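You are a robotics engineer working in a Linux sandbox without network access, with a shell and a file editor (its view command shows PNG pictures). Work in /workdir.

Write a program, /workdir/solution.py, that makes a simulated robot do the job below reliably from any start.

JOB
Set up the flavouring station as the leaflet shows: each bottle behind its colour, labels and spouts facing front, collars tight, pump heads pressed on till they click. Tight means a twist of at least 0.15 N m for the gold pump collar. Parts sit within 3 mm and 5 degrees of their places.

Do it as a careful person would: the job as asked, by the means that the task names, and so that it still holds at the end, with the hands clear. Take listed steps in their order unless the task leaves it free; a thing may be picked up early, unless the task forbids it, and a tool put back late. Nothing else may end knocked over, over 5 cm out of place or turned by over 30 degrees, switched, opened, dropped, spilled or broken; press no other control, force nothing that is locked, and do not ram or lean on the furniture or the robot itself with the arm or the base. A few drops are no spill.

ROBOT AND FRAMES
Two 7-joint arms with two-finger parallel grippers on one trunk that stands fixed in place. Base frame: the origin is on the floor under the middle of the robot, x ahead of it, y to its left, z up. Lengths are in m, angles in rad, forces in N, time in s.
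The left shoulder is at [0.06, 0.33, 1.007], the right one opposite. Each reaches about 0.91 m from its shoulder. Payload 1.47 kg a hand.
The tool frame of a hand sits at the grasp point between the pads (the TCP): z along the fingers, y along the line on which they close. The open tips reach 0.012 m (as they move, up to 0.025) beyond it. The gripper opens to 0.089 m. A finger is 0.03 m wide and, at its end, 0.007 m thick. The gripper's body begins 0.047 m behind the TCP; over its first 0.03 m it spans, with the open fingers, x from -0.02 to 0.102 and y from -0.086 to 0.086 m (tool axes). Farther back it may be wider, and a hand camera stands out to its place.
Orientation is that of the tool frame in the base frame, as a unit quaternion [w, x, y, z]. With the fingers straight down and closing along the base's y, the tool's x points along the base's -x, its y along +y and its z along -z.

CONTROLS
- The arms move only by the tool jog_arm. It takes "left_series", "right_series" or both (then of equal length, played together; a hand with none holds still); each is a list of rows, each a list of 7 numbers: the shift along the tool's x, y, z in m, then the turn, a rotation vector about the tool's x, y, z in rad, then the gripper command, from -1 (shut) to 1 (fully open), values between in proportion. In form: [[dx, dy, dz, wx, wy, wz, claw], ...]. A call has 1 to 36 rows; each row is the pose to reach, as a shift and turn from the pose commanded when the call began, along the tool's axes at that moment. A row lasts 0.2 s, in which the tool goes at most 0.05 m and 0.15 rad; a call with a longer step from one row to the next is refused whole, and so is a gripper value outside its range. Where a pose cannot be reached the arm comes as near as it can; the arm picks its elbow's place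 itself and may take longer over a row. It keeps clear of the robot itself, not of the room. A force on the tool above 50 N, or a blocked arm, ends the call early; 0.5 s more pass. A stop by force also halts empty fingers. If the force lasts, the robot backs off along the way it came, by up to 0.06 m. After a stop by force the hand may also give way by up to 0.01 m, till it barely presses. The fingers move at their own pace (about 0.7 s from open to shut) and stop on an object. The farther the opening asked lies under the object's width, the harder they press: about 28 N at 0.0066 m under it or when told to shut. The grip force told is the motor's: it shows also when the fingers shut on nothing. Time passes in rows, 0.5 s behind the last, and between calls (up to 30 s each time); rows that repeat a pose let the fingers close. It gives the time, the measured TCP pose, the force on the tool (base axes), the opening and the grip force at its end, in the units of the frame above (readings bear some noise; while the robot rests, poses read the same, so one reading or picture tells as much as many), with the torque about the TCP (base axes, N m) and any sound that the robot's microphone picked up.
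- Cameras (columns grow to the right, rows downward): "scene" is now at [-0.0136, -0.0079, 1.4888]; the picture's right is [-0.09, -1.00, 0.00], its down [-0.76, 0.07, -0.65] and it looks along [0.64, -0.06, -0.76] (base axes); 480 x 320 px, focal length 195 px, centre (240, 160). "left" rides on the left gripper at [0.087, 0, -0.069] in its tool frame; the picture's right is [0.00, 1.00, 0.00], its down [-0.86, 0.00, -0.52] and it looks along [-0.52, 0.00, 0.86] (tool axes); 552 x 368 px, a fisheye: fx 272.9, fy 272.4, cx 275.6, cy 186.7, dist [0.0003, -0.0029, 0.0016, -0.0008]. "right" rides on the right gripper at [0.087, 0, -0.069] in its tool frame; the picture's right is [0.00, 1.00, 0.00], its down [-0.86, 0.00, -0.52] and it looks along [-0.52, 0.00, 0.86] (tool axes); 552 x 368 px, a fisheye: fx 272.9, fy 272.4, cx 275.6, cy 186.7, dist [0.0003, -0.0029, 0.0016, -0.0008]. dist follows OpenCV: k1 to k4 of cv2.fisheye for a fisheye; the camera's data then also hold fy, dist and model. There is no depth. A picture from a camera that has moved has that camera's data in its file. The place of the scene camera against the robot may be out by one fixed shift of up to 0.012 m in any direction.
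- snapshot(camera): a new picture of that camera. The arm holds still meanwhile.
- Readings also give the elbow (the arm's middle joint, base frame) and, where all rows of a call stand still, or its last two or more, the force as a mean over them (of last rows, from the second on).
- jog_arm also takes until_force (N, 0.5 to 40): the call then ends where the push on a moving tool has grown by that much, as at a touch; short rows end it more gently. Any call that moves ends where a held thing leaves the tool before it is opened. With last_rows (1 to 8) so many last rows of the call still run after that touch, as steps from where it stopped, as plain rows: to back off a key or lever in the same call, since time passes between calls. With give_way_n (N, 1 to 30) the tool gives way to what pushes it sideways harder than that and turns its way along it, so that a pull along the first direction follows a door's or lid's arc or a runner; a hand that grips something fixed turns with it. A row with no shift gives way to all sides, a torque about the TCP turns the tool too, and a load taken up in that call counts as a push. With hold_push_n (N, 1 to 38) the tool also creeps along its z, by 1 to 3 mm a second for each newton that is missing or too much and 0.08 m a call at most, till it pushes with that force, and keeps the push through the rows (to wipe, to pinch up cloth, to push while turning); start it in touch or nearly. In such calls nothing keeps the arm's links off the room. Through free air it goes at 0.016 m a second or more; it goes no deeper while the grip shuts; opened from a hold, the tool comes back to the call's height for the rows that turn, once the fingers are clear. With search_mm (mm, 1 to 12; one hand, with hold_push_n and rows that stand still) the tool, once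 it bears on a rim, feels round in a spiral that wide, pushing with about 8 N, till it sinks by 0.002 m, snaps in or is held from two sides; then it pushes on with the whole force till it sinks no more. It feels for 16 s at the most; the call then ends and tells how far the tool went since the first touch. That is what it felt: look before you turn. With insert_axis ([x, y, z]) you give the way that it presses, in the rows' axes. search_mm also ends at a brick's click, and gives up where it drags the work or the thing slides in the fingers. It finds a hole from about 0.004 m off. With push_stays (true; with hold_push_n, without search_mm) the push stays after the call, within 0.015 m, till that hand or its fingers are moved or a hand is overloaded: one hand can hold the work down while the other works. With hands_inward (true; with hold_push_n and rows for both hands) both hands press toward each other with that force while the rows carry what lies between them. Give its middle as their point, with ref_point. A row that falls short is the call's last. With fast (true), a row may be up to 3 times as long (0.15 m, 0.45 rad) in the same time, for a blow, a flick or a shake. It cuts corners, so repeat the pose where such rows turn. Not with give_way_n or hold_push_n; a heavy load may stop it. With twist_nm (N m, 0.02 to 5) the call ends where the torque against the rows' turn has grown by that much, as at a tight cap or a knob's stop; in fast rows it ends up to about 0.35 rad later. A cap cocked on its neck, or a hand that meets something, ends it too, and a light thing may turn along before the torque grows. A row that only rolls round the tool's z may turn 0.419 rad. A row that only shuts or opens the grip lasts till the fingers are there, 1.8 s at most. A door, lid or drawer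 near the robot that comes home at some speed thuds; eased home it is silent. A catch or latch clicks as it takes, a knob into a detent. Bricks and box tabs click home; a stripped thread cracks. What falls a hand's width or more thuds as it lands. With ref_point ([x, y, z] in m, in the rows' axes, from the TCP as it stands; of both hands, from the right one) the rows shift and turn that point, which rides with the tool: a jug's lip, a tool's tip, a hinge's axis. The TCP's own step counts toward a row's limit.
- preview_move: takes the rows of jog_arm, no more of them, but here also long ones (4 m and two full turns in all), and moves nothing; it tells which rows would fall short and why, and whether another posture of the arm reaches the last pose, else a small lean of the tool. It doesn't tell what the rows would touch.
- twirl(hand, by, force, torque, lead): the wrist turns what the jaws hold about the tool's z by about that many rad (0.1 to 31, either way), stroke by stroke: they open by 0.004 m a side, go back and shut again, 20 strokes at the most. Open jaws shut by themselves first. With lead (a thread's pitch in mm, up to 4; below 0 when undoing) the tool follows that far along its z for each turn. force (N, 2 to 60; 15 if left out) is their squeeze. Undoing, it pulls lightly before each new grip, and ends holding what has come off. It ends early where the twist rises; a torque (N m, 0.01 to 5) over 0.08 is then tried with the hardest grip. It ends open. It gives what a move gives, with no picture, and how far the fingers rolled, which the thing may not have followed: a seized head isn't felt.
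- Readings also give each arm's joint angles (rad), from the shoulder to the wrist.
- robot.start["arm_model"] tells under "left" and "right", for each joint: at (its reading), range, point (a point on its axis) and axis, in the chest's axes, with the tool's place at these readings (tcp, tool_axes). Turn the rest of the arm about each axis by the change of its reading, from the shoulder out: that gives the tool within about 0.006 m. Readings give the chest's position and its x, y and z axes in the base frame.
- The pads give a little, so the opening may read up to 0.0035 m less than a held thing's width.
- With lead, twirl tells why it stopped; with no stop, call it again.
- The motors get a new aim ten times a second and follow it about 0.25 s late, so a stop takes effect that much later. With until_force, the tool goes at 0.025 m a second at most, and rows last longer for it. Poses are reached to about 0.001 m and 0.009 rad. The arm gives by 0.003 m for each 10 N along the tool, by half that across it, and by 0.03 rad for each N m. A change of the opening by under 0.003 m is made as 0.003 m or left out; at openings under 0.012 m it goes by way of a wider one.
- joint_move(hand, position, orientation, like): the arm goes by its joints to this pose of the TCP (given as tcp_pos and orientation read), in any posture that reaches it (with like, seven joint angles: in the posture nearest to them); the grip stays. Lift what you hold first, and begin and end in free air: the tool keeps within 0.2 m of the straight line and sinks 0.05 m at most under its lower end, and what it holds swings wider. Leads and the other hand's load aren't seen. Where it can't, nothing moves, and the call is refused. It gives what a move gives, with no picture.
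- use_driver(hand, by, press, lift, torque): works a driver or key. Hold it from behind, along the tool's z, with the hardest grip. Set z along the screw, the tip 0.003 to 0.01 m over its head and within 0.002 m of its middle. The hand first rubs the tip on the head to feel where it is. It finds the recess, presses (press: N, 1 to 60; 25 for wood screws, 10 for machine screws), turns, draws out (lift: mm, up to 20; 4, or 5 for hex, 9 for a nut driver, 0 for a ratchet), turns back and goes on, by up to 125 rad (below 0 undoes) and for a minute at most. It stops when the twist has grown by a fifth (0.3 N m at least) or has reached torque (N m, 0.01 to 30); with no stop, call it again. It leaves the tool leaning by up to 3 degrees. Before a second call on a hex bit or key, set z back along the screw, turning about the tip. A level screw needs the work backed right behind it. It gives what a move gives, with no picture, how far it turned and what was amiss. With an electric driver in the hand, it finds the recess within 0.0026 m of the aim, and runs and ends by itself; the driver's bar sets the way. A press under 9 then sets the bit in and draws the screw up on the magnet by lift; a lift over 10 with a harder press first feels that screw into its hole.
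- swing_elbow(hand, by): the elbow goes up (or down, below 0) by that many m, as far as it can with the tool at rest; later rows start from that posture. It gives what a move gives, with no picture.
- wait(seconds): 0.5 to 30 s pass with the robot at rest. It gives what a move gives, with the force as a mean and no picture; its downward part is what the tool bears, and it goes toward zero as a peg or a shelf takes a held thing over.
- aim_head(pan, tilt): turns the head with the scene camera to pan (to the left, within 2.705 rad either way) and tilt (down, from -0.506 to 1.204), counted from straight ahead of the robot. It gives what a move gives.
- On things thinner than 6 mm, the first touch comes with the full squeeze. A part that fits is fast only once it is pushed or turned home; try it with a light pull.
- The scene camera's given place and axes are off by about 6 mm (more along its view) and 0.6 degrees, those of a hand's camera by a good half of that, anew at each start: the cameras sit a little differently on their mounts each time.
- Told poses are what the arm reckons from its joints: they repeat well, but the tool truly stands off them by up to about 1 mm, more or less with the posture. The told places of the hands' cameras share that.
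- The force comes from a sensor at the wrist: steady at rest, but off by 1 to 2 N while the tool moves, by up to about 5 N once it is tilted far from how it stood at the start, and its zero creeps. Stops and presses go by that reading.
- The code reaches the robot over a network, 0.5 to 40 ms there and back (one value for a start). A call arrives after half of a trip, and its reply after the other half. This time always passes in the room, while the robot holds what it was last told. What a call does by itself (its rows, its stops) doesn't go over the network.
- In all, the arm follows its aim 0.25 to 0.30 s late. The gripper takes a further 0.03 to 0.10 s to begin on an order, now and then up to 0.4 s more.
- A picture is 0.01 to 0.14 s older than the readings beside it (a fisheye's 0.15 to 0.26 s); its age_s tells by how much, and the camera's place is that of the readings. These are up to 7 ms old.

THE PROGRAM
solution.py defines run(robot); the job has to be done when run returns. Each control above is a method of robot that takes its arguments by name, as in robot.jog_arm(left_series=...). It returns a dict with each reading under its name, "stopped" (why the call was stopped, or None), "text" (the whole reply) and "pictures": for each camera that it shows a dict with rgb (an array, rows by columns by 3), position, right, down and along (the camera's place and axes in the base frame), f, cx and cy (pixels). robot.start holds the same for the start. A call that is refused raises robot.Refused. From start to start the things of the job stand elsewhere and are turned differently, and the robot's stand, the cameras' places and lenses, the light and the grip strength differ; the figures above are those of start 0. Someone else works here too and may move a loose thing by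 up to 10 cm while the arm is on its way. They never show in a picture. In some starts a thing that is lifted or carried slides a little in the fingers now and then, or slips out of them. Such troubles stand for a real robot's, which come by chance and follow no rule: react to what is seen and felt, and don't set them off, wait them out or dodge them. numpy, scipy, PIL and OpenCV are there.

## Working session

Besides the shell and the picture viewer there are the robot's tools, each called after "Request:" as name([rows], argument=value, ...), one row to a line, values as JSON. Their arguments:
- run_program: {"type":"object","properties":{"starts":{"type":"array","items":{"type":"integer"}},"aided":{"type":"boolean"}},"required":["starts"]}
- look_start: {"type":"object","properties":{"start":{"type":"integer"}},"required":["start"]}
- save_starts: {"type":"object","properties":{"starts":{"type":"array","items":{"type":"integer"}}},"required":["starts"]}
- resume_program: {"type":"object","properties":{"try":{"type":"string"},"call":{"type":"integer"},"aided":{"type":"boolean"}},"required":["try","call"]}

Start 0 reads:
clock: 0.0
left_tcp_pos: [0.4214, 0.1917, 1.0616]
left_orientation: [0.0, 0.0, 1.0, 0.0]
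left_wrist_force: [0.0, 0.0, 0.0]
left_ft_torque: [0.0, 0.0, 0.0]
left_opening: 0.0888
left_grasp_force: 0.0
left_joint angles: [0.672, -0.325, -0.26, 2.086, -0.084, 1.37, -2.698]
left_elbow: [0.0329, 0.369, 1.301]
right_tcp_pos: [0.357, -0.1605, 1.1141]
right_orientation: [0.0, 0.0, 1.0, 0.0]
right_wrist_force: [0.0, 0.0, 0.0]
right_ft_torque: [0.0, 0.0, 0.0]
right_opening: 0.0888
right_grasp_force: 0.0
right_joint angles: [1.112, -0.504, -0.428, 2.04, -0.202, 1.566, -2.409]
right_elbow: [0.0353, -0.4291, 1.287]
chest position: [-0.0, 0.0, 1.0071]
chest axes: [[1.0, 0.0, 0.0], [0.0, 1.0, 0.0], [0.0, 0.0, 1.0]]
head pan, tilt: [-0.089, 0.869]
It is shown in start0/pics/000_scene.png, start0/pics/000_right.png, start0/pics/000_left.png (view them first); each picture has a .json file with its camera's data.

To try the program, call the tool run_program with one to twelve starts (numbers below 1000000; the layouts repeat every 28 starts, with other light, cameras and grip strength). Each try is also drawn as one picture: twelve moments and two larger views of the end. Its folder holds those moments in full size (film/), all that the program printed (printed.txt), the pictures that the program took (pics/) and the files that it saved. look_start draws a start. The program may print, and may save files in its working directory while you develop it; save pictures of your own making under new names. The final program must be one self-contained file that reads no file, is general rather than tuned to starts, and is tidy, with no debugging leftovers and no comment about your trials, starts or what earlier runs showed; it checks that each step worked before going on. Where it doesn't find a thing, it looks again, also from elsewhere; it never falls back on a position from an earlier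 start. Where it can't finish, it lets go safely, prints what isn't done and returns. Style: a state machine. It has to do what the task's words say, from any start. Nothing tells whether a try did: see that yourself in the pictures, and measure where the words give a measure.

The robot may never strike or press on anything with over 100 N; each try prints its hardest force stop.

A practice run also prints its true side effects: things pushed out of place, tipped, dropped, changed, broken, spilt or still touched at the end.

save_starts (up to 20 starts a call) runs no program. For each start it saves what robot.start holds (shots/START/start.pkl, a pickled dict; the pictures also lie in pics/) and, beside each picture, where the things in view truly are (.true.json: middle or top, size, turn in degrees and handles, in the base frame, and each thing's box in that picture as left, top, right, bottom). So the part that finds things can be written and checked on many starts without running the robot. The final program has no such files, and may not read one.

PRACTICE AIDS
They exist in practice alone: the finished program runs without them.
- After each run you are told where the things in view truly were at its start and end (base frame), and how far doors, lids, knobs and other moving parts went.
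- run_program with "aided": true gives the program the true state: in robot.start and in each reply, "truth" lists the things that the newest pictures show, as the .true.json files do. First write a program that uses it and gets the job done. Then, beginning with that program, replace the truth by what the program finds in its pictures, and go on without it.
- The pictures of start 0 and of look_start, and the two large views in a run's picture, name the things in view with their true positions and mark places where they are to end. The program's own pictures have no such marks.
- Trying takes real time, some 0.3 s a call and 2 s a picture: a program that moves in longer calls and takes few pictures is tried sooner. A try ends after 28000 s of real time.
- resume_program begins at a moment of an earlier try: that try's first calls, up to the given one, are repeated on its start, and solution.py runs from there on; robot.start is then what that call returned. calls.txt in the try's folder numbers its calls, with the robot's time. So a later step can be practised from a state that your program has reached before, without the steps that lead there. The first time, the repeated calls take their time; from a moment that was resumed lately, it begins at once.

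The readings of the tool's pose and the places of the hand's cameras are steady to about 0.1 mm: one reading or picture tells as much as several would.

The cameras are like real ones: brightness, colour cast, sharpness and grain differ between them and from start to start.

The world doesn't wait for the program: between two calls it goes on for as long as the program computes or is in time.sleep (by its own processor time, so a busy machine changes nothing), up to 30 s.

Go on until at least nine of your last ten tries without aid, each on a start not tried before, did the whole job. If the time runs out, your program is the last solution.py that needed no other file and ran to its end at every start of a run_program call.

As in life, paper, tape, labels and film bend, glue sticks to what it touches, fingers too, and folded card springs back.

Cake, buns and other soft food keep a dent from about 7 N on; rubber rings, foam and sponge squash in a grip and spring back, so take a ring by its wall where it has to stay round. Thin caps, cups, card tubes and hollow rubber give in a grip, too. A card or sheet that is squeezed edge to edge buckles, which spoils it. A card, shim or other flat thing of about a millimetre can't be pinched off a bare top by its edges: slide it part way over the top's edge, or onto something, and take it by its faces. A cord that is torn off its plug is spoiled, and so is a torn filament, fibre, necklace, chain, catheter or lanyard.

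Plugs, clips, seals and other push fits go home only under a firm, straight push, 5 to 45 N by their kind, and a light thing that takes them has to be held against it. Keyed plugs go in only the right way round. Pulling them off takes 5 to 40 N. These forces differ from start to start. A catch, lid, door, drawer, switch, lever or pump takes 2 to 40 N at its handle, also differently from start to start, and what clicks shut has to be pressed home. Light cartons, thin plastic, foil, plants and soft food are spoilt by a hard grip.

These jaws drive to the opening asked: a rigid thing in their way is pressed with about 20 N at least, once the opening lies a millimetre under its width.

```bash
cd /workdir; ls -laR . | head -50; cat start0/pics/*.json; nproc; python3 -c "import cv2, numpy, scipy; print(cv2.__version__, numpy.__version__, scipy.__version__)"
```

```text
.:
total 16
drwxr-xr-x  4 agent agent 4096 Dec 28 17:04 .
drwxr-xr-x 22 root  root  4096 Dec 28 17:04 ..
drwxr-xr-x  2 agent agent 4096 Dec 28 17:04 pics
drwxr-xr-x  3 agent agent 4096 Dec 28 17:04 start0

./pics:
total 8
drwxr-xr-x 2 agent agent 4096 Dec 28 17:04 .
drwxr-xr-x 4 agent agent 4096 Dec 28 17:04 ..

./start0:
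total 12
drwxr-xr-x 3 agent agent 4096 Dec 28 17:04 .
drwxr-xr-x 4 agent agent 4096 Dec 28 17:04 ..
drwxr-xr-x 2 agent agent 4096 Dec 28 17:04 pics

./start0/pics:
total 924
drwxr-xr-x 2 agent agent   4096 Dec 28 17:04 .
drwxr-xr-x 3 agent agent   4096 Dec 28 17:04 ..
-rw-r--r-- 1 agent agent    273 Jan  1  1970 000_left.json
-rw-r--r-- 1 agent agent 344874 Jan  1  1970 000_left.png
-rw-r--r-- 1 agent agent    273 Jan  1  1970 000_right.json
-rw-r--r-- 1 agent agent 293354 Jan  1  1970 000_right.png
-rw-r--r-- 1 agent agent    200 Jan  1  1970 000_scene.json
-rw-r--r-- 1 agent agent 281049 Jan  1  1970 000_scene.png
{"position": [0.3348, 0.1917, 1.1311], "right": [-0.0012, 1.0, -0.0003], "down": [0.8565, 0.0012, 0.5162], "along": [0.5162, 0.0004, -0.8565], "f": 272.9, "cx": 275.6, "cy": 186.7, "fy": 272.4, "dist": [0.0003, -0.0029, 0.0016, -0.0008], "model": "fisheye", "age_s": 0.215}{"position": [0.2704, -0.1607, 1.1838], "right": [-0.0009, 1.0, 0.0002], "down": [0.8562, 0.0007, 0.5165], "along": [0.5165, 0.0007, -0.8562], "f": 272.9, "cx": 275.6, "cy": 186.7, "fy": 272.4, "dist": [0.0003, -0.0029, 0.0016, -0.0008], "model": "fisheye", "age_s": 0.231}{"position": [-0.0136, -0.0079, 1.4888], "right": [-0.0889, -0.996, 0.0], "down": [-0.7605, 0.0679, -0.6458], "along": [0.6432, -0.0574, -0.7635], "f": 194.7, "cx": 240.0, "cy": 160.0, "age_s": 0.099}2
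4.12.0 2.3.5 1.16.1
```

View /workdir/start0/pics/000_scene.png

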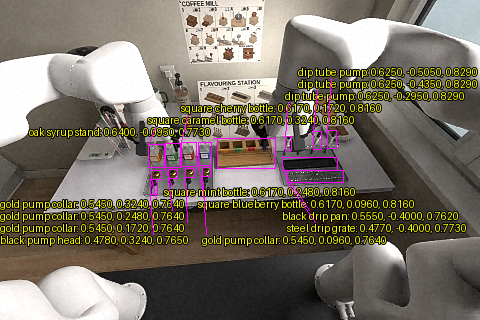

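View /workdir/start0/pics/000_right.png

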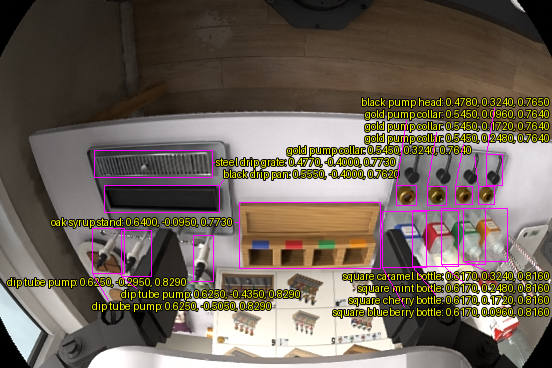

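View /workdir/start0/pics/000_left.png

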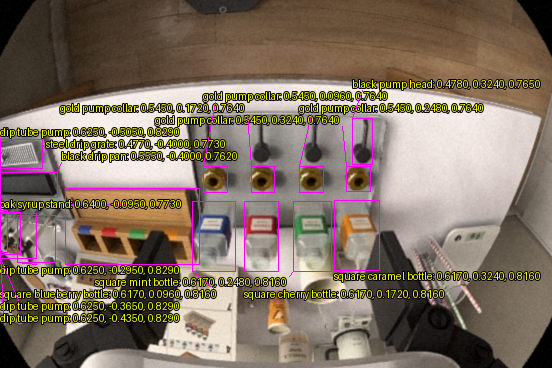

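Request:
save_starts(starts=[0,1,2,3,4,5,6,7,8,9,10,11,12,13,14,15,16,17,18,19])

```text
shots/0: start.pkl, pics/000_scene.true.json, pics/000_right.true.json, pics/000_left.true.json
shots/1: start.pkl, pics/000_scene.true.json, pics/000_right.true.json, pics/000_left.true.json
shots/2: start.pkl, pics/000_scene.true.json, pics/000_right.true.json, pics/000_left.true.json
shots/3: start.pkl, pics/000_scene.true.json, pics/000_right.true.json, pics/000_left.true.json
shots/4: start.pkl, pics/000_scene.true.json, pics/000_right.true.json, pics/000_left.true.json
shots/5: start.pkl, pics/000_scene.true.json, pics/000_right.true.json, pics/000_left.true.json
shots/6: start.pkl, pics/000_scene.true.json, pics/000_right.true.json, pics/000_left.true.json
shots/7: start.pkl, pics/000_scene.true.json, pics/000_right.true.json, pics/000_left.true.json
shots/8: start.pkl, pics/000_scene.true.json, pics/000_right.true.json, pics/000_left.true.json
shots/9: start.pkl, pics/000_scene.true.json, pics/000_right.true.json, pics/000_left.true.json
shots/10: start.pkl, pics/000_scene.true.json, pics/000_right.true.json, pics/000_left.true.json
shots/11: start.pkl, pics/000_scene.true.json, pics/000_right.true.json, pics/000_left.true.json
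shots/12: start.pkl, pics/000_scene.true.json, pics/000_right.true.json, pics/000_left.true.json
shots/13: start.pkl, pics/000_scene.true.json, pics/000_right.true.json, pics/000_left.true.json
shots/14: start.pkl, pics/000_scene.true.json, pics/000_right.true.json, pics/000_left.true.json
shots/15: start.pkl, pics/000_scene.true.json, pics/000_right.true.json, pics/000_left.true.json
shots/16: start.pkl, pics/000_scene.true.json, pics/000_right.true.json, pics/000_left.true.json
shots/17: start.pkl, pics/000_scene.true.json, pics/000_right.true.json, pics/000_left.true.json
shots/18: start.pkl, pics/000_scene.true.json, pics/000_right.true.json, pics/000_left.true.json
shots/19: start.pkl, pics/000_scene.true.json, pics/000_right.true.json, pics/000_left.true.json
```

Request:
look_start(start=1)

```text
clock: 0.0
left_tcp_pos: [0.4716, 0.3106, 1.041]
left_orientation: [0.001, 0.0, 1.0, -0.001]
left_wrist_force: [0.0, 0.0, 0.0]
left_ft_torque: [0.0, 0.0, 0.0]
left_opening: 0.0888
left_grasp_force: 0.1
left_joint angles: [-0.962, -0.377, 0.859, 2.059, 0.291, 1.342, 2.934]
left_elbow: [0.049, 0.2451, 1.292]
right_tcp_pos: [0.3892, -0.0484, 1.0599]
right_orientation: [0.001, 0.001, 1.0, 0.0]
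right_wrist_force: [0.0, 0.0, 0.0]
right_ft_torque: [0.0, 0.0, 0.0]
right_opening: 0.0888
right_grasp_force: 0.0
right_joint angles: [0.639, -0.159, 0.063, 1.948, 0.009, 1.351, -2.442]
right_elbow: [0.0619, -0.3238, 1.3051]
chest position: [-0.0, 0.0001, 1.0072]
chest axes: [[1.0, -0.0002, 0.0], [0.0002, 1.0, 0.0], [0.0, 0.0, 1.0]]
head pan, tilt: [0.143, 0.89]
pictures: runs/002_start1/pics/000_scene.png, runs/002_start1/pics/000_right.png, runs/002_start1/pics/000_left.png
```

```bash
cd /workdir; ls -R shots/0; cat shots/0/pics/000_scene.true.json; echo; python3 -c "
import pickle
d=pickle.load(open('shots/0/start.pkl','rb'))
for k,v in d.items():
    if k=='pictures':
        for c,p in v.items(): print(c,{a:(b if a!='rgb' else b.shape) for a,b in p.items()})
    else: print(k,v)
"
```

```text
shots/0:
pics
start.pkl

shots/0/pics:
000_left.json
000_left.png
000_left.true.json
000_right.json
000_right.png
000_right.true.json
000_scene.json
000_scene.png
000_scene.true.json
{"time_s": 0.0, "things": [{"name": "oak syrup stand", "centre": [0.64, -0.095, 0.773], "size": [0.276, 0.144, 0.046], "yaw": -90.0, "tilt": 0, "foot_top_z": [0.75, 0.796], "box": [217, 138, 275, 168]}, {"name": "square caramel bottle", "centre": [0.617, 0.324, 0.816], "size": [0.048, 0.048, 0.124], "yaw": -90.0, "tilt": 0, "foot_top_z": [0.754, 0.878], "box": [148, 144, 165, 167]}, {"name": "square mint bottle", "centre": [0.617, 0.248, 0.816], "size": [0.048, 0.048, 0.124], "yaw": -90.0, "tilt": 0, "foot_top_z": [0.754, 0.878], "box": [164, 143, 180, 167]}, {"name": "square cherry bottle", "centre": [0.617, 0.172, 0.816], "size": [0.048, 0.048, 0.124], "yaw": -90.0, "tilt": 0, "foot_top_z": [0.754, 0.878], "box": [181, 142, 196, 166]}, {"name": "square blueberry bottle", "centre": [0.617, 0.096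, 0.816], "size": [0.048, 0.048, 0.124], "yaw": -90.0, "tilt": 0, "foot_top_z": [0.754, 0.878], "box": [198, 142, 211, 165]}, {"name": "dip tube pump", "centre": [0.625, -0.295, 0.829], "size": [0.026, 0.026, 0.15], "yaw": -90.0, "tilt": 0, "foot_top_z": [0.754, 0.904], "box": [285, 136, 291, 150]}, {"name": "dip tube pump", "centre": [0.625, -0.365, 0.829], "size": [0.026, 0.026, 0.15], "yaw": -90.0, "tilt": 0, "foot_top_z": [0.754, 0.904]}, {"name": "dip tube pump", "centre": [0.625, -0.435, 0.829], "size": [0.026, 0.026, 0.15], "yaw": -90.0, "tilt": 0, "foot_top_z": [0.754, 0.904], "box": [313, 131, 321, 149]}, {"name": "dip tube pump", "centre": [0.625, -0.505, 0.829], "size": [0.026, 0.026, 0.15], "yaw": -90.0, "tilt": 0, "foot_top_z": [0.754, 0.904], "box": [327, 130, 336, 148]}, {"name": "black drip pan", "centre": [0.555, -0.4, 0.762], "size": [0.25, 0.052, 0.016], "yaw": -90.0, "tilt": 0, "foot_top_z": [0.754, 0.77], "box": [282, 157, 337, 170]}, {"name": "steel drip grate", "centre": [0.477, -0.4, 0.773], "size": [0.242, 0.044, 0.025], "yaw": -90.0, "tilt": 0, "foot_top_z": [0.761, 0.786], "box": [287, 170, 343, 182]}, {"name": "gold pump collar", "centre": [0.545, 0.324, 0.764], "size": [0.036, 0.036, 0.021], "yaw": -90.0, "tilt": 0, "foot_top_z": [0.754, 0.775], "box": [151, 170, 161, 179]}, {"name": "gold pump collar", "centre": [0.545, 0.248, 0.764], "size": [0.036, 0.036, 0.021], "yaw": -90.0, "tilt": 0, "foot_top_z": [0.754, 0.775], "box": [168, 169, 177, 178]}, {"name": "gold pump collar", "centre": [0.545, 0.172, 0.764], "size": [0.036, 0.036, 0.021], "yaw": -90.0, "tilt": 0, "foot_top_z": [0.754, 0.775], "box": [185, 168, 194, 177]}, {"name": "gold pump collar", "centre": [0.545, 0.096, 0.764], "size": [0.036, 0.036, 0.021], "yaw": -90.0, "tilt": 0, "foot_top_z":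 [0.754, 0.775], "box": [202, 167, 210, 176]}, {"name": "black pump head", "centre": [0.478, 0.324, 0.765], "size": [0.024, 0.067, 0.022], "yaw": -90.0, "tilt": 0, "foot_top_z": [0.754, 0.776], "box": [150, 179, 157, 194]}]}
stopped None
text clock: 0.0
left_tcp_pos: [0.4214, 0.1917, 1.0616]
left_orientation: [0.0, 0.0, 1.0, 0.0]
left_wrist_force: [0.0, 0.0, 0.0]
left_ft_torque: [0.0, 0.0, 0.0]
left_opening: 0.0888
left_grasp_force: 0.0
left_joint angles: [0.672, -0.325, -0.26, 2.086, -0.084, 1.37, -2.698]
left_elbow: [0.0329, 0.369, 1.301]
right_tcp_pos: [0.357, -0.1605, 1.1141]
right_orientation: [0.0, 0.0, 1.0, 0.0]
right_wrist_force: [0.0, 0.0, 0.0]
right_ft_torque: [0.0, 0.0, 0.0]
right_opening: 0.0888
right_grasp_force: 0.0
right_joint angles: [1.112, -0.504, -0.428, 2.04, -0.202, 1.566, -2.409]
right_elbow: [0.0353, -0.4291, 1.287]
chest position: [-0.0, 0.0, 1.0071]
chest axes: [[1.0, 0.0, 0.0], [0.0, 1.0, 0.0], [0.0, 0.0, 1.0]]
head pan, tilt: [-0.089, 0.869]
clock 0.0
left_tcp_pos [0.4214, 0.1917, 1.0616]
left_orientation [0.0, 0.0, 1.0, 0.0]
left_wrist_force [0.0, 0.0, 0.0]
left_ft_torque [0.0, 0.0, 0.0]
left_opening 0.0888
left_grasp_force 0.0
left_joint angles [0.672, -0.325, -0.26, 2.086, -0.084, 1.37, -2.698]
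left_elbow [0.0329, 0.369, 1.301]
right_tcp_pos [0.357, -0.1605, 1.1141]
right_orientation [0.0, 0.0, 1.0, 0.0]
right_wrist_force [0.0, 0.0, 0.0]
right_ft_torque [0.0, 0.0, 0.0]
right_opening 0.0888
right_grasp_force 0.0
right_joint angles [1.112, -0.504, -0.428, 2.04, -0.202, 1.566, -2.409]
right_elbow [0.0353, -0.4291, 1.287]
chest position [-0.0, 0.0, 1.0071]
chest axes [[1.0, 0.0, 0.0], [0.0, 1.0, 0.0], [0.0, 0.0, 1.0]]
head pan, tilt [-0.089, 0.869]
scene {'position': array([-0.0136, -0.0079,  1.4888]), 'right': array([-0.0889, -0.996 ,  0.    ]), 'down': array([-0.7605,  0.0679, -0.6458]), 'along': array([ 0.6432, -0.0574, -0.7635]), 'f': 194.7, 'cx': 240.0, 'cy': 160.0, 'age_s': 0.099, 'rgb': (320, 480, 3)}
right {'position': array([ 0.2704, -0.1607,  1.1838]), 'right': array([-9.e-04,  1.e+00,  2.e-04]), 'down': array([8.562e-01, 7.000e-04, 5.165e-01]), 'along': array([ 5.165e-01,  7.000e-04, -8.562e-01]), 'f': 272.9, 'cx': 275.6, 'cy': 186.7, 'fy': 272.4, 'dist': array([ 0.0003, -0.0029,  0.0016, -0.0008]), 'model': 'fisheye', 'age_s': 0.231, 'rgb': (368, 552, 3)}
left {'position': array([0.3348, 0.1917, 1.1311]), 'right': array([-1.2e-03,  1.0e+00, -3.0e-04]), 'down': array([0.8565, 0.0012, 0.5162]), 'along': array([ 5.162e-01,  4.000e-04, -8.565e-01]), 'f': 272.9, 'cx': 275.6, 'cy': 186.7, 'fy': 272.4, 'dist': array([ 0.0003, -0.0029,  0.0016, -0.0008]), 'model': 'fisheye', 'age_s': 0.215, 'rgb': (368, 552, 3)}
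arm_model {'left': {'at': [0.67265, -0.32481, -0.25918, 2.08637, -0.08325, 1.37096, -2.69845], 'range': [[-3.05433, 3.05433], [-2.02458, 2.05949], [-3.05433, 3.05433], [-0.05236, 3.15905], [-3.05433, 3.05433], [-1.65806, 3.10669], [-3.05433, 3.05433]], 'point': [[0.06, 0.33, 0.0], [0.06, 0.33, 0.0], [-0.0131, 0.3883, 0.2777], [0.0329, 0.3688, 0.2939], [0.3528, 0.2242, 0.3015], [0.3528, 0.2242, 0.3015], [0.4214, 0.1916, 0.2044]], 'axis': [[0.0, 0.0, -1.0], [0.6231, 0.7822, 0.0], [0.2496, -0.1988, -0.9477], [0.4123, 0.9074, -0.0818], [-0.8854, 0.4202, 0.1988], [0.4287, 0.9035, -0.0002], [0.0003, 0.0001, 1.0]], 'slides': [False, False, False, False, False, False, False], 'tcp': [0.4213, 0.1916, 0.0547], 'tool_axes': [[-1.0, 0.0, 0.0003], [0.0, 1.0, -0.0001], [-0.0003, -0.0001, -1.0]]}, 'right': {'at': [1.11195, -0.50423, -0.42813, 2.04081, -0.20176, 1.56573, -2.40838], 'range': [[-3.05433, 3.05433], [-2.02458, 2.05949], [-3.05433, 3.05433], [-0.05236, 3.15905], [-3.05433, 3.05433], [-1.65806, 3.10669], [-3.05433, 3.05433]], 'point': [[0.06, -0.33, 0.0], [0.06, -0.33, 0.0], [-0.0027, -0.4569, 0.2565], [0.0354, -0.4291, 0.2796], [0.3006, -0.2113, 0.3539], [0.3006, -0.2113, 0.3539], [0.3571, -0.1604, 0.2569]], 'axis': [[0.0, 0.0, 1.0], [-0.8966, 0.4429, 0.0], [-0.214, -0.4331, 0.8756], [-0.6547, 0.7288, 0.2006], [0.7433, 0.669, -0.0047], [-0.669, 0.7433, 0.0001], [0.0002, 0.0003, -1.0]], 'slides': [False, False, False, False, False, False, False], 'tcp': [0.3571, -0.1604, 0.1071], 'tool_axes': [[-1.0, 0.0004, -0.0002], [0.0004, 1.0, 0.0003], [0.0002, 0.0003, -1.0]]}}
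```

View /workdir/runs/002_start1/pics/000_scene.png

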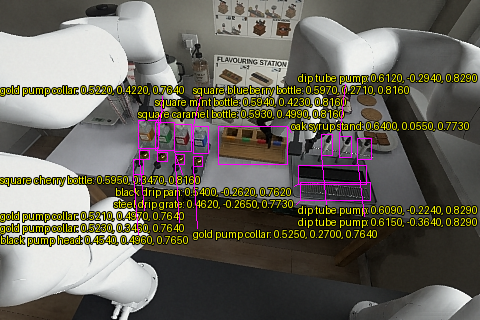

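```bash
cd /workdir; mkdir -p v; cat > tools.py <<'E'
import json,glob,pickle,numpy as np,cv2
def truth(s):
    out={}
    for c in ('scene','left','right'):
        for t in json.load(open(f'shots/{s}/pics/000_{c}.true.json'))['things']:
            out[(t['name'],tuple(t['centre']))]=t
    return list(out.values())
E
python3 -c "
from tools import *
for s in range(20):
    T=truth(s); d=pickle.load(open(f'shots/{s}/start.pkl','rb'))
    print('---',s,len(T),d['left_tcp_pos'],d['right_tcp_pos'],d['head pan, tilt'])
    if s<3:
      for t in T: print('  ',t['name'],t['centre'],t['size'],t['yaw'],t['foot_top_z'],{k:v for k,v in t.items() if k not in ('name','centre','size','yaw','foot_top_z','box','tilt')})
    else:
      for t in T:
        if any(w in t['name'] for w in ('stand','bottle','drip')): print('  ',t['name'],t['centre'],t['size'],t['yaw'],t['foot_top_z'])
for c in ('scene','left','right'):
    im=cv2.imread(f'shots/0/pics/000_{c}.png'); cv2.imwrite(f'v/s0_{c}.png',cv2.resize(im,None,fx=3,fy=3,interpolation=cv2.INTER_CUBIC))
"
```

```text
--- 0 16 [0.4214, 0.1917, 1.0616] [0.357, -0.1605, 1.1141] [-0.089, 0.869]
   oak syrup stand [0.64, -0.095, 0.773] [0.276, 0.144, 0.046] -90.0 [0.75, 0.796] {}
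   square caramel bottle [0.617, 0.324, 0.816] [0.048, 0.048, 0.124] -90.0 [0.754, 0.878] {}
   square mint bottle [0.617, 0.248, 0.816] [0.048, 0.048, 0.124] -90.0 [0.754, 0.878] {}
   square cherry bottle [0.617, 0.172, 0.816] [0.048, 0.048, 0.124] -90.0 [0.754, 0.878] {}
   square blueberry bottle [0.617, 0.096, 0.816] [0.048, 0.048, 0.124] -90.0 [0.754, 0.878] {}
   dip tube pump [0.625, -0.295, 0.829] [0.026, 0.026, 0.15] -90.0 [0.754, 0.904] {}
   dip tube pump [0.625, -0.365, 0.829] [0.026, 0.026, 0.15] -90.0 [0.754, 0.904] {}
   dip tube pump [0.625, -0.435, 0.829] [0.026, 0.026, 0.15] -90.0 [0.754, 0.904] {}
   dip tube pump [0.625, -0.505, 0.829] [0.026, 0.026, 0.15] -90.0 [0.754, 0.904] {}
   black drip pan [0.555, -0.4, 0.762] [0.25, 0.052, 0.016] -90.0 [0.754, 0.77] {}
   steel drip grate [0.477, -0.4, 0.773] [0.242, 0.044, 0.025] -90.0 [0.761, 0.786] {}
   gold pump collar [0.545, 0.324, 0.764] [0.036, 0.036, 0.021] -90.0 [0.754, 0.775] {}
   gold pump collar [0.545, 0.248, 0.764] [0.036, 0.036, 0.021] -90.0 [0.754, 0.775] {}
   gold pump collar [0.545, 0.172, 0.764] [0.036, 0.036, 0.021] -90.0 [0.754, 0.775] {}
   gold pump collar [0.545, 0.096, 0.764] [0.036, 0.036, 0.021] -90.0 [0.754, 0.775] {}
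   black pump head [0.478, 0.324, 0.765] [0.024, 0.067, 0.022] -90.0 [0.754, 0.776] {}
--- 1 16 [0.4716, 0.3106, 1.041] [0.3892, -0.0484, 1.0599] [0.143, 0.89]
   oak syrup stand [0.64, 0.055, 0.773] [0.276, 0.144, 0.046] -90.0 [0.75, 0.796] {}
   square caramel bottle [0.593, 0.499, 0.816] [0.048, 0.048, 0.124] -89.0 [0.754, 0.878] {}
   square mint bottle [0.594, 0.423, 0.816] [0.048, 0.048, 0.124] -89.0 [0.754, 0.878] {}
   square cherry bottle [0.595, 0.347, 0.816] [0.048, 0.048, 0.124] -89.0 [0.754, 0.878] {}
   square blueberry bottle [0.597, 0.271, 0.816] [0.048, 0.048, 0.124] -89.0 [0.754, 0.878] {}
   dip tube pump [0.606, -0.154, 0.829] [0.026, 0.026, 0.15] -88.0 [0.754, 0.904] {}
   dip tube pump [0.609, -0.224, 0.829] [0.026, 0.026, 0.15] -88.0 [0.754, 0.904] {}
   dip tube pump [0.612, -0.294, 0.829] [0.026, 0.026, 0.15] -88.0 [0.754, 0.904] {}
   dip tube pump [0.615, -0.364, 0.829] [0.026, 0.026, 0.15] -88.0 [0.754, 0.904] {}
   black drip pan [0.54, -0.262, 0.762] [0.25, 0.052, 0.016] -88.0 [0.754, 0.77] {}
   steel drip grate [0.462, -0.265, 0.773] [0.242, 0.044, 0.025] -88.0 [0.761, 0.786] {}
   gold pump collar [0.521, 0.497, 0.764] [0.036, 0.036, 0.021] -89.0 [0.754, 0.775] {}
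   gold pump collar [0.522, 0.422, 0.764] [0.036, 0.036, 0.021] -89.0 [0.754, 0.775] {}
   gold pump collar [0.523, 0.346, 0.764] [0.036, 0.036, 0.021] -89.0 [0.754, 0.775] {}
   gold pump collar [0.525, 0.27, 0.764] [0.036, 0.036, 0.021] -89.0 [0.754, 0.775] {}
   black pump head [0.454, 0.496, 0.765] [0.024, 0.067, 0.022] -89.0 [0.754, 0.776] {}
--- 2 16 [0.4164, 0.2037, 1.0184] [0.4093, -0.2168, 1.078] [-0.101, 0.904]
   oak syrup stand [0.64, -0.095, 0.773] [0.276, 0.144, 0.046] -90.0 [0.75, 0.796] {}
   square caramel bottle [0.598, 0.353, 0.816] [0.048, 0.048, 0.124] -86.0 [0.754, 0.878] {}
   square mint bottle [0.604, 0.277, 0.816] [0.048, 0.048, 0.124] -86.0 [0.754, 0.878] {}
   square cherry bottle [0.609, 0.201, 0.816] [0.048, 0.048, 0.124] -86.0 [0.754, 0.878] {}
   square blueberry bottle [0.614, 0.125, 0.816] [0.048, 0.048, 0.124] -86.0 [0.754, 0.878] {}
   dip tube pump [0.603, -0.302, 0.829] [0.026, 0.026, 0.15] -87.0 [0.754, 0.904] {}
   dip tube pump [0.607, -0.371, 0.829] [0.026, 0.026, 0.15] -87.0 [0.754, 0.904] {}
   dip tube pump [0.611, -0.441, 0.829] [0.026, 0.026, 0.15] -87.0 [0.754, 0.904] {}
   dip tube pump [0.615, -0.511, 0.829] [0.026, 0.026, 0.15] -87.0 [0.754, 0.904] {}
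   black drip pan [0.539, -0.41, 0.762] [0.25, 0.052, 0.016] -87.0 [0.754, 0.77] {}
   steel drip grate [0.461, -0.414, 0.773] [0.242, 0.044, 0.025] -87.0 [0.761, 0.786] {}
   gold pump collar [0.527, 0.348, 0.764] [0.036, 0.036, 0.021] -86.0 [0.754, 0.775] {}
   gold pump collar [0.532, 0.272, 0.764] [0.036, 0.036, 0.021] -86.0 [0.754, 0.775] {}
   gold pump collar [0.537, 0.196, 0.764] [0.036, 0.036, 0.021] -86.0 [0.754, 0.775] {}
   gold pump collar [0.542, 0.12, 0.764] [0.036, 0.036, 0.021] -86.0 [0.754, 0.775] {}
   black pump head [0.459, 0.343, 0.765] [0.024, 0.067, 0.022] -86.0 [0.754, 0.776] {}
--- 3 16 [0.4965, 0.3305, 1.0331] [0.4443, -0.128, 1.0258] [0.063, 0.817]
   oak syrup stand [0.74, 0.055, 0.773] [0.276, 0.144, 0.046] -90.0 [0.75, 0.796]
   square caramel bottle [0.717, 0.474, 0.816] [0.048, 0.048, 0.124] -90.0 [0.754, 0.878]
   square mint bottle [0.717, 0.398, 0.816] [0.048, 0.048, 0.124] -90.0 [0.754, 0.878]
   square cherry bottle [0.717, 0.322, 0.816] [0.048, 0.048, 0.124] -90.0 [0.754, 0.878]
   square blueberry bottle [0.717, 0.246, 0.816] [0.048, 0.048, 0.124] -90.0 [0.754, 0.878]
   black drip pan [0.65, -0.295, 0.762] [0.25, 0.052, 0.016] -91.0 [0.754, 0.77]
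   steel drip grate [0.572, -0.293, 0.773] [0.242, 0.044, 0.025] -91.0 [0.761, 0.786]
--- 4 16 [0.3972, 0.2373, 1.0599] [0.383, -0.0817, 1.0798] [0.026, 0.873]
   oak syrup stand [0.64, 0.055, 0.773] [0.276, 0.144, 0.046] -90.0 [0.75, 0.796]
   square caramel bottle [0.617, 0.474, 0.816] [0.048, 0.048, 0.124] -90.0 [0.754, 0.878]
   square mint bottle [0.617, 0.398, 0.816] [0.048, 0.048, 0.124] -90.0 [0.754, 0.878]
   square cherry bottle [0.617, 0.322, 0.816] [0.048, 0.048, 0.124] -90.0 [0.754, 0.878]
   square blueberry bottle [0.617, 0.246, 0.816] [0.048, 0.048, 0.124] -90.0 [0.754, 0.878]
   black drip pan [0.555, -0.25, 0.762] [0.25, 0.052, 0.016] -90.0 [0.754, 0.77]
   steel drip grate [0.477, -0.25, 0.773] [0.242, 0.044, 0.025] -90.0 [0.761, 0.786]
--- 5 16 [0.4152, 0.3963, 1.0523] [0.459, -0.0611, 1.0189] [0.173, 0.85]
   oak syrup stand [0.69, 0.105, 0.773] [0.276, 0.144, 0.046] -90.0 [0.75, 0.796]
   square caramel bottle [0.667, 0.524, 0.816] [0.048, 0.048, 0.124] -90.0 [0.754, 0.878]
   square mint bottle [0.667, 0.448, 0.816] [0.048, 0.048, 0.124] -90.0 [0.754, 0.878]
   square cherry bottle [0.667, 0.372, 0.816] [0.048, 0.048, 0.124] -90.0 [0.754, 0.878]
   square blueberry bottle [0.667, 0.296, 0.816] [0.048, 0.048, 0.124] -90.0 [0.754, 0.878]
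   black drip pan [0.604, -0.202, 0.762] [0.25, 0.052, 0.016] -90.0 [0.754, 0.77]
   steel drip grate [0.526, -0.201, 0.773] [0.242, 0.044, 0.025] -90.0 [0.761, 0.786]
--- 6 16 [0.2987, 0.6519, 1.0767] [0.3761, -0.1102, 1.0691] [0.141, 0.742]
   oak syrup stand [0.74, 0.055, 0.773] [0.276, 0.144, 0.046] -90.0 [0.75, 0.796]
   square caramel bottle [0.717, 0.474, 0.816] [0.048, 0.048, 0.124] -90.0 [0.754, 0.878]
   square mint bottle [0.717, 0.398, 0.816] [0.048, 0.048, 0.124] -90.0 [0.754, 0.878]
   square cherry bottle [0.717, 0.322, 0.816] [0.048, 0.048, 0.124] -90.0 [0.754, 0.878]
   square blueberry bottle [0.717, 0.246, 0.816] [0.048, 0.048, 0.124] -90.0 [0.754, 0.878]
   black drip pan [0.642, -0.274, 0.762] [0.25, 0.052, 0.016] -92.0 [0.754, 0.77]
   steel drip grate [0.564, -0.271, 0.773] [0.242, 0.044, 0.025] -92.0 [0.761, 0.786]
--- 7 16 [0.3177, 0.6367, 1.0604] [0.4316, -0.1653, 1.0511] [0.066, 0.848]
   oak syrup stand [0.74, 0.005, 0.773] [0.276, 0.144, 0.046] -90.0 [0.75, 0.796]
   square caramel bottle [0.714, 0.423, 0.816] [0.048, 0.048, 0.124] -92.0 [0.754, 0.878]
   square mint bottle [0.712, 0.347, 0.816] [0.048, 0.048, 0.124] -92.0 [0.754, 0.878]
   square cherry bottle [0.709, 0.272, 0.816] [0.048, 0.048, 0.124] -92.0 [0.754, 0.878]
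   square blueberry bottle [0.706, 0.196, 0.816] [0.048, 0.048, 0.124] -92.0 [0.754, 0.878]
   black drip pan [0.655, -0.3, 0.762] [0.25, 0.052, 0.016] -90.0 [0.754, 0.77]
   steel drip grate [0.538, -0.224, 0.768] [0.242, 0.044, 0.025] 85.0 [0.75, 0.787]
--- 8 16 [0.4666, 0.2586, 1.0141] [0.3775, -0.1034, 1.1011] [-0.01, 0.895]
   oak syrup stand [0.64, 0.005, 0.773] [0.276, 0.144, 0.046] -90.0 [0.75, 0.796]
   square caramel bottle [0.615, 0.432, 0.816] [0.048, 0.048, 0.124] -91.0 [0.754, 0.878]
   square mint bottle [0.614, 0.356, 0.816] [0.048, 0.048, 0.124] -91.0 [0.754, 0.878]
   square cherry bottle [0.612, 0.28, 0.816] [0.048, 0.048, 0.124] -91.0 [0.754, 0.878]
   square blueberry bottle [0.611, 0.204, 0.816] [0.048, 0.048, 0.124] -91.0 [0.754, 0.878]
   black drip pan [0.533, -0.309, 0.762] [0.25, 0.052, 0.016] -90.0 [0.754, 0.77]
   steel drip grate [0.455, -0.308, 0.773] [0.242, 0.044, 0.025] -90.0 [0.761, 0.786]
--- 9 16 [0.3969, 0.2377, 1.0473] [0.3793, -0.0977, 1.1193] [0.024, 0.902]
   oak syrup stand [0.64, 0.055, 0.773] [0.276, 0.144, 0.046] -90.0 [0.75, 0.796]
   square caramel bottle [0.602, 0.481, 0.816] [0.048, 0.048, 0.124] -88.0 [0.754, 0.878]
   square mint bottle [0.604, 0.405, 0.816] [0.048, 0.048, 0.124] -88.0 [0.754, 0.878]
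   square cherry bottle [0.606, 0.329, 0.816] [0.048, 0.048, 0.124] -88.0 [0.754, 0.878]
   square blueberry bottle [0.609, 0.253, 0.816] [0.048, 0.048, 0.124] -88.0 [0.754, 0.878]
   black drip pan [0.552, -0.267, 0.762] [0.25, 0.052, 0.016] -89.0 [0.754, 0.77]
   steel drip grate [0.474, -0.268, 0.773] [0.242, 0.044, 0.025] -89.0 [0.761, 0.786]
--- 10 16 [0.2684, 0.6724, 1.0932] [0.3874, -0.0588, 1.1015] [0.138, 0.822]
   oak syrup stand [0.74, 0.105, 0.773] [0.276, 0.144, 0.046] -90.0 [0.75, 0.796]
   square caramel bottle [0.707, 0.548, 0.816] [0.048, 0.048, 0.124] -90.0 [0.754, 0.878]
   square mint bottle [0.707, 0.472, 0.816] [0.048, 0.048, 0.124] -90.0 [0.754, 0.878]
   square cherry bottle [0.707, 0.396, 0.816] [0.048, 0.048, 0.124] -90.0 [0.754, 0.878]
   square blueberry bottle [0.708, 0.32, 0.816] [0.048, 0.048, 0.124] -90.0 [0.754, 0.878]
   black drip pan [0.655, -0.2, 0.762] [0.25, 0.052, 0.016] -90.0 [0.754, 0.77]
   steel drip grate [0.566, -0.041, 0.774] [0.242, 0.044, 0.025] -104.0 [0.75, 0.797]
--- 11 16 [0.4061, 0.2224, 1.0696] [0.3777, -0.1029, 1.0761] [0.014, 0.86]
   oak syrup stand [0.69, -0.045, 0.773] [0.276, 0.144, 0.046] -90.0 [0.75, 0.796]
   square caramel bottle [0.646, 0.389, 0.816] [0.048, 0.048, 0.124] -87.0 [0.754, 0.878]
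   square mint bottle [0.651, 0.314, 0.816] [0.048, 0.048, 0.124] -87.0 [0.754, 0.878]
   square cherry bottle [0.655, 0.238, 0.816] [0.048, 0.048, 0.124] -87.0 [0.754, 0.878]
   square blueberry bottle [0.659, 0.162, 0.816] [0.048, 0.048, 0.124] -87.0 [0.754, 0.878]
   black drip pan [0.605, -0.35, 0.762] [0.25, 0.052, 0.016] -90.0 [0.754, 0.77]
   steel drip grate [0.527, -0.35, 0.773] [0.242, 0.044, 0.025] -90.0 [0.761, 0.786]
--- 12 16 [0.277, 0.6666, 1.0724] [0.4962, -0.0971, 1.0288] [0.031, 0.702]
   oak syrup stand [0.74, 0.105, 0.773] [0.276, 0.144, 0.046] -90.0 [0.75, 0.796]
   square caramel bottle [0.711, 0.528, 0.816] [0.048, 0.048, 0.124] -89.0 [0.754, 0.878]
   square mint bottle [0.712, 0.452, 0.816] [0.048, 0.048, 0.124] -89.0 [0.754, 0.878]
   square cherry bottle [0.713, 0.376, 0.816] [0.048, 0.048, 0.124] -89.0 [0.754, 0.878]
   square blueberry bottle [0.714, 0.3, 0.816] [0.048, 0.048, 0.124] -89.0 [0.754, 0.878]
   black drip pan [0.648, -0.249, 0.762] [0.25, 0.052, 0.016] -90.0 [0.754, 0.77]
   steel drip grate [0.537, -0.221, 0.774] [0.242, 0.044, 0.025] 80.0 [0.762, 0.787]
--- 13 16 [0.3943, 0.2421, 1.081] [0.3891, -0.0505, 1.0495] [0.133, 0.834]
   oak syrup stand [0.732, 0.056, 0.773] [0.276, 0.144, 0.046] -90.0 [0.75, 0.796]
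   square caramel bottle [0.702, 0.49, 0.816] [0.048, 0.048, 0.124] -90.0 [0.754, 0.878]
   square mint bottle [0.702, 0.414, 0.816] [0.048, 0.048, 0.124] -90.0 [0.754, 0.878]
   square cherry bottle [0.702, 0.338, 0.816] [0.048, 0.048, 0.124] -90.0 [0.754, 0.878]
   square blueberry bottle [0.703, 0.262, 0.816] [0.048, 0.048, 0.124] -90.0 [0.754, 0.878]
   black drip pan [0.655, -0.25, 0.762] [0.25, 0.052, 0.016] -90.0 [0.754, 0.77]
   steel drip grate [0.535, -0.151, 0.768] [0.242, 0.044, 0.025] 88.0 [0.75, 0.787]
--- 14 16 [0.4085, 0.2761, 1.0543] [0.3679, -0.1341, 1.1095] [0.003, 0.894]
   oak syrup stand [0.64, 0.005, 0.773] [0.276, 0.144, 0.046] -90.0 [0.75, 0.796]
   square caramel bottle [0.617, 0.424, 0.816] [0.048, 0.048, 0.124] -90.0 [0.754, 0.878]
   square mint bottle [0.617, 0.348, 0.816] [0.048, 0.048, 0.124] -90.0 [0.754, 0.878]
   square cherry bottle [0.617, 0.272, 0.816] [0.048, 0.048, 0.124] -90.0 [0.754, 0.878]
   square blueberry bottle [0.617, 0.196, 0.816] [0.048, 0.048, 0.124] -90.0 [0.754, 0.878]
   black drip pan [0.55, -0.307, 0.762] [0.25, 0.052, 0.016] -88.0 [0.754, 0.77]
   steel drip grate [0.448, -0.234, 0.773] [0.242, 0.044, 0.025] 85.0 [0.754, 0.792]
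--- 15 16 [0.4237, 0.1856, 1.0306] [0.4399, -0.1445, 1.0212] [-0.093, 0.859]
   oak syrup stand [0.69, -0.045, 0.773] [0.276, 0.144, 0.046] -90.0 [0.75, 0.796]
   square caramel bottle [0.646, 0.381, 0.816] [0.048, 0.048, 0.124] -88.0 [0.754, 0.878]
   square mint bottle [0.649, 0.305, 0.816] [0.048, 0.048, 0.124] -88.0 [0.754, 0.878]
   square cherry bottle [0.651, 0.229, 0.816] [0.048, 0.048, 0.124] -88.0 [0.754, 0.878]
   square blueberry bottle [0.653, 0.154, 0.816] [0.048, 0.048, 0.124] -88.0 [0.754, 0.878]
   black drip pan [0.593, -0.355, 0.762] [0.25, 0.052, 0.016] -91.0 [0.754, 0.77]
   steel drip grate [0.515, -0.353, 0.773] [0.242, 0.044, 0.025] -91.0 [0.761, 0.786]
--- 16 16 [0.4052, 0.2242, 1.0523] [0.3735, -0.1184, 1.0844] [-0.108, 0.607]
   oak syrup stand [0.74, -0.045, 0.773] [0.276, 0.144, 0.046] -90.0 [0.75, 0.796]
   square caramel bottle [0.695, 0.395, 0.816] [0.048, 0.048, 0.124] -88.0 [0.754, 0.878]
   square mint bottle [0.697, 0.319, 0.816] [0.048, 0.048, 0.124] -88.0 [0.754, 0.878]
   square cherry bottle [0.699, 0.243, 0.816] [0.048, 0.048, 0.124] -88.0 [0.754, 0.878]
   square blueberry bottle [0.701, 0.167, 0.816] [0.048, 0.048, 0.124] -88.0 [0.754, 0.878]
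   black drip pan [0.644, -0.375, 0.762] [0.25, 0.052, 0.016] -86.0 [0.754, 0.77]
   steel drip grate [0.531, -0.477, 0.768] [0.242, 0.044, 0.025] 91.0 [0.75, 0.787]
--- 17 16 [0.3812, 0.2632, 1.1222] [0.3871, -0.0637, 1.0707] [0.056, 0.815]
   oak syrup stand [0.74, 0.055, 0.773] [0.276, 0.144, 0.046] -90.0 [0.75, 0.796]
   square caramel bottle [0.717, 0.474, 0.816] [0.048, 0.048, 0.124] -90.0 [0.754, 0.878]
   square mint bottle [0.717, 0.398, 0.816] [0.048, 0.048, 0.124] -90.0 [0.754, 0.878]
   square cherry bottle [0.717, 0.322, 0.816] [0.048, 0.048, 0.124] -90.0 [0.754, 0.878]
   square blueberry bottle [0.717, 0.246, 0.816] [0.048, 0.048, 0.124] -90.0 [0.754, 0.878]
   black drip pan [0.634, -0.263, 0.762] [0.25, 0.052, 0.016] -91.0 [0.754, 0.77]
   steel drip grate [0.556, -0.262, 0.773] [0.242, 0.044, 0.025] -91.0 [0.761, 0.786]
--- 18 16 [0.4332, 0.313, 1.0367] [0.5498, -0.0728, 1.0306] [0.101, 0.902]
   oak syrup stand [0.64, 0.055, 0.773] [0.276, 0.144, 0.046] -90.0 [0.75, 0.796]
   square caramel bottle [0.609, 0.482, 0.816] [0.048, 0.048, 0.124] -91.0 [0.754, 0.878]
   square mint bottle [0.608, 0.406, 0.816] [0.048, 0.048, 0.124] -91.0 [0.754, 0.878]
   square cherry bottle [0.606, 0.33, 0.816] [0.048, 0.048, 0.124] -91.0 [0.754, 0.878]
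   square blueberry bottle [0.604, 0.254, 0.816] [0.048, 0.048, 0.124] -91.0 [0.754, 0.878]
   black drip pan [0.539, -0.26, 0.762] [0.25, 0.052, 0.016] -93.0 [0.754, 0.77]
   steel drip grate [0.448, -0.212, 0.773] [0.242, 0.044, 0.025] 72.0 [0.754, 0.793]
--- 19 16 [0.4293, 0.1707, 1.0283] [0.4601, -0.6561, 1.0257] [-0.07, 0.827]
   oak syrup stand [0.74, -0.044, 0.773] [0.276, 0.144, 0.046] -92.0 [0.75, 0.796]
   square caramel bottle [0.693, 0.406, 0.816] [0.048, 0.048, 0.124] -90.0 [0.754, 0.878]
   square mint bottle [0.694, 0.33, 0.816] [0.048, 0.048, 0.124] -90.0 [0.754, 0.878]
   square cherry bottle [0.694, 0.254, 0.816] [0.048, 0.048, 0.124] -90.0 [0.754, 0.878]
   square blueberry bottle [0.694, 0.178, 0.816] [0.048, 0.048, 0.124] -90.0 [0.754, 0.878]
   black drip pan [0.636, -0.371, 0.762] [0.25, 0.052, 0.016] -90.0 [0.754, 0.77]
   steel drip grate [0.567, -0.346, 0.77] [0.242, 0.044, 0.025] -90.0 [0.754, 0.786]
```

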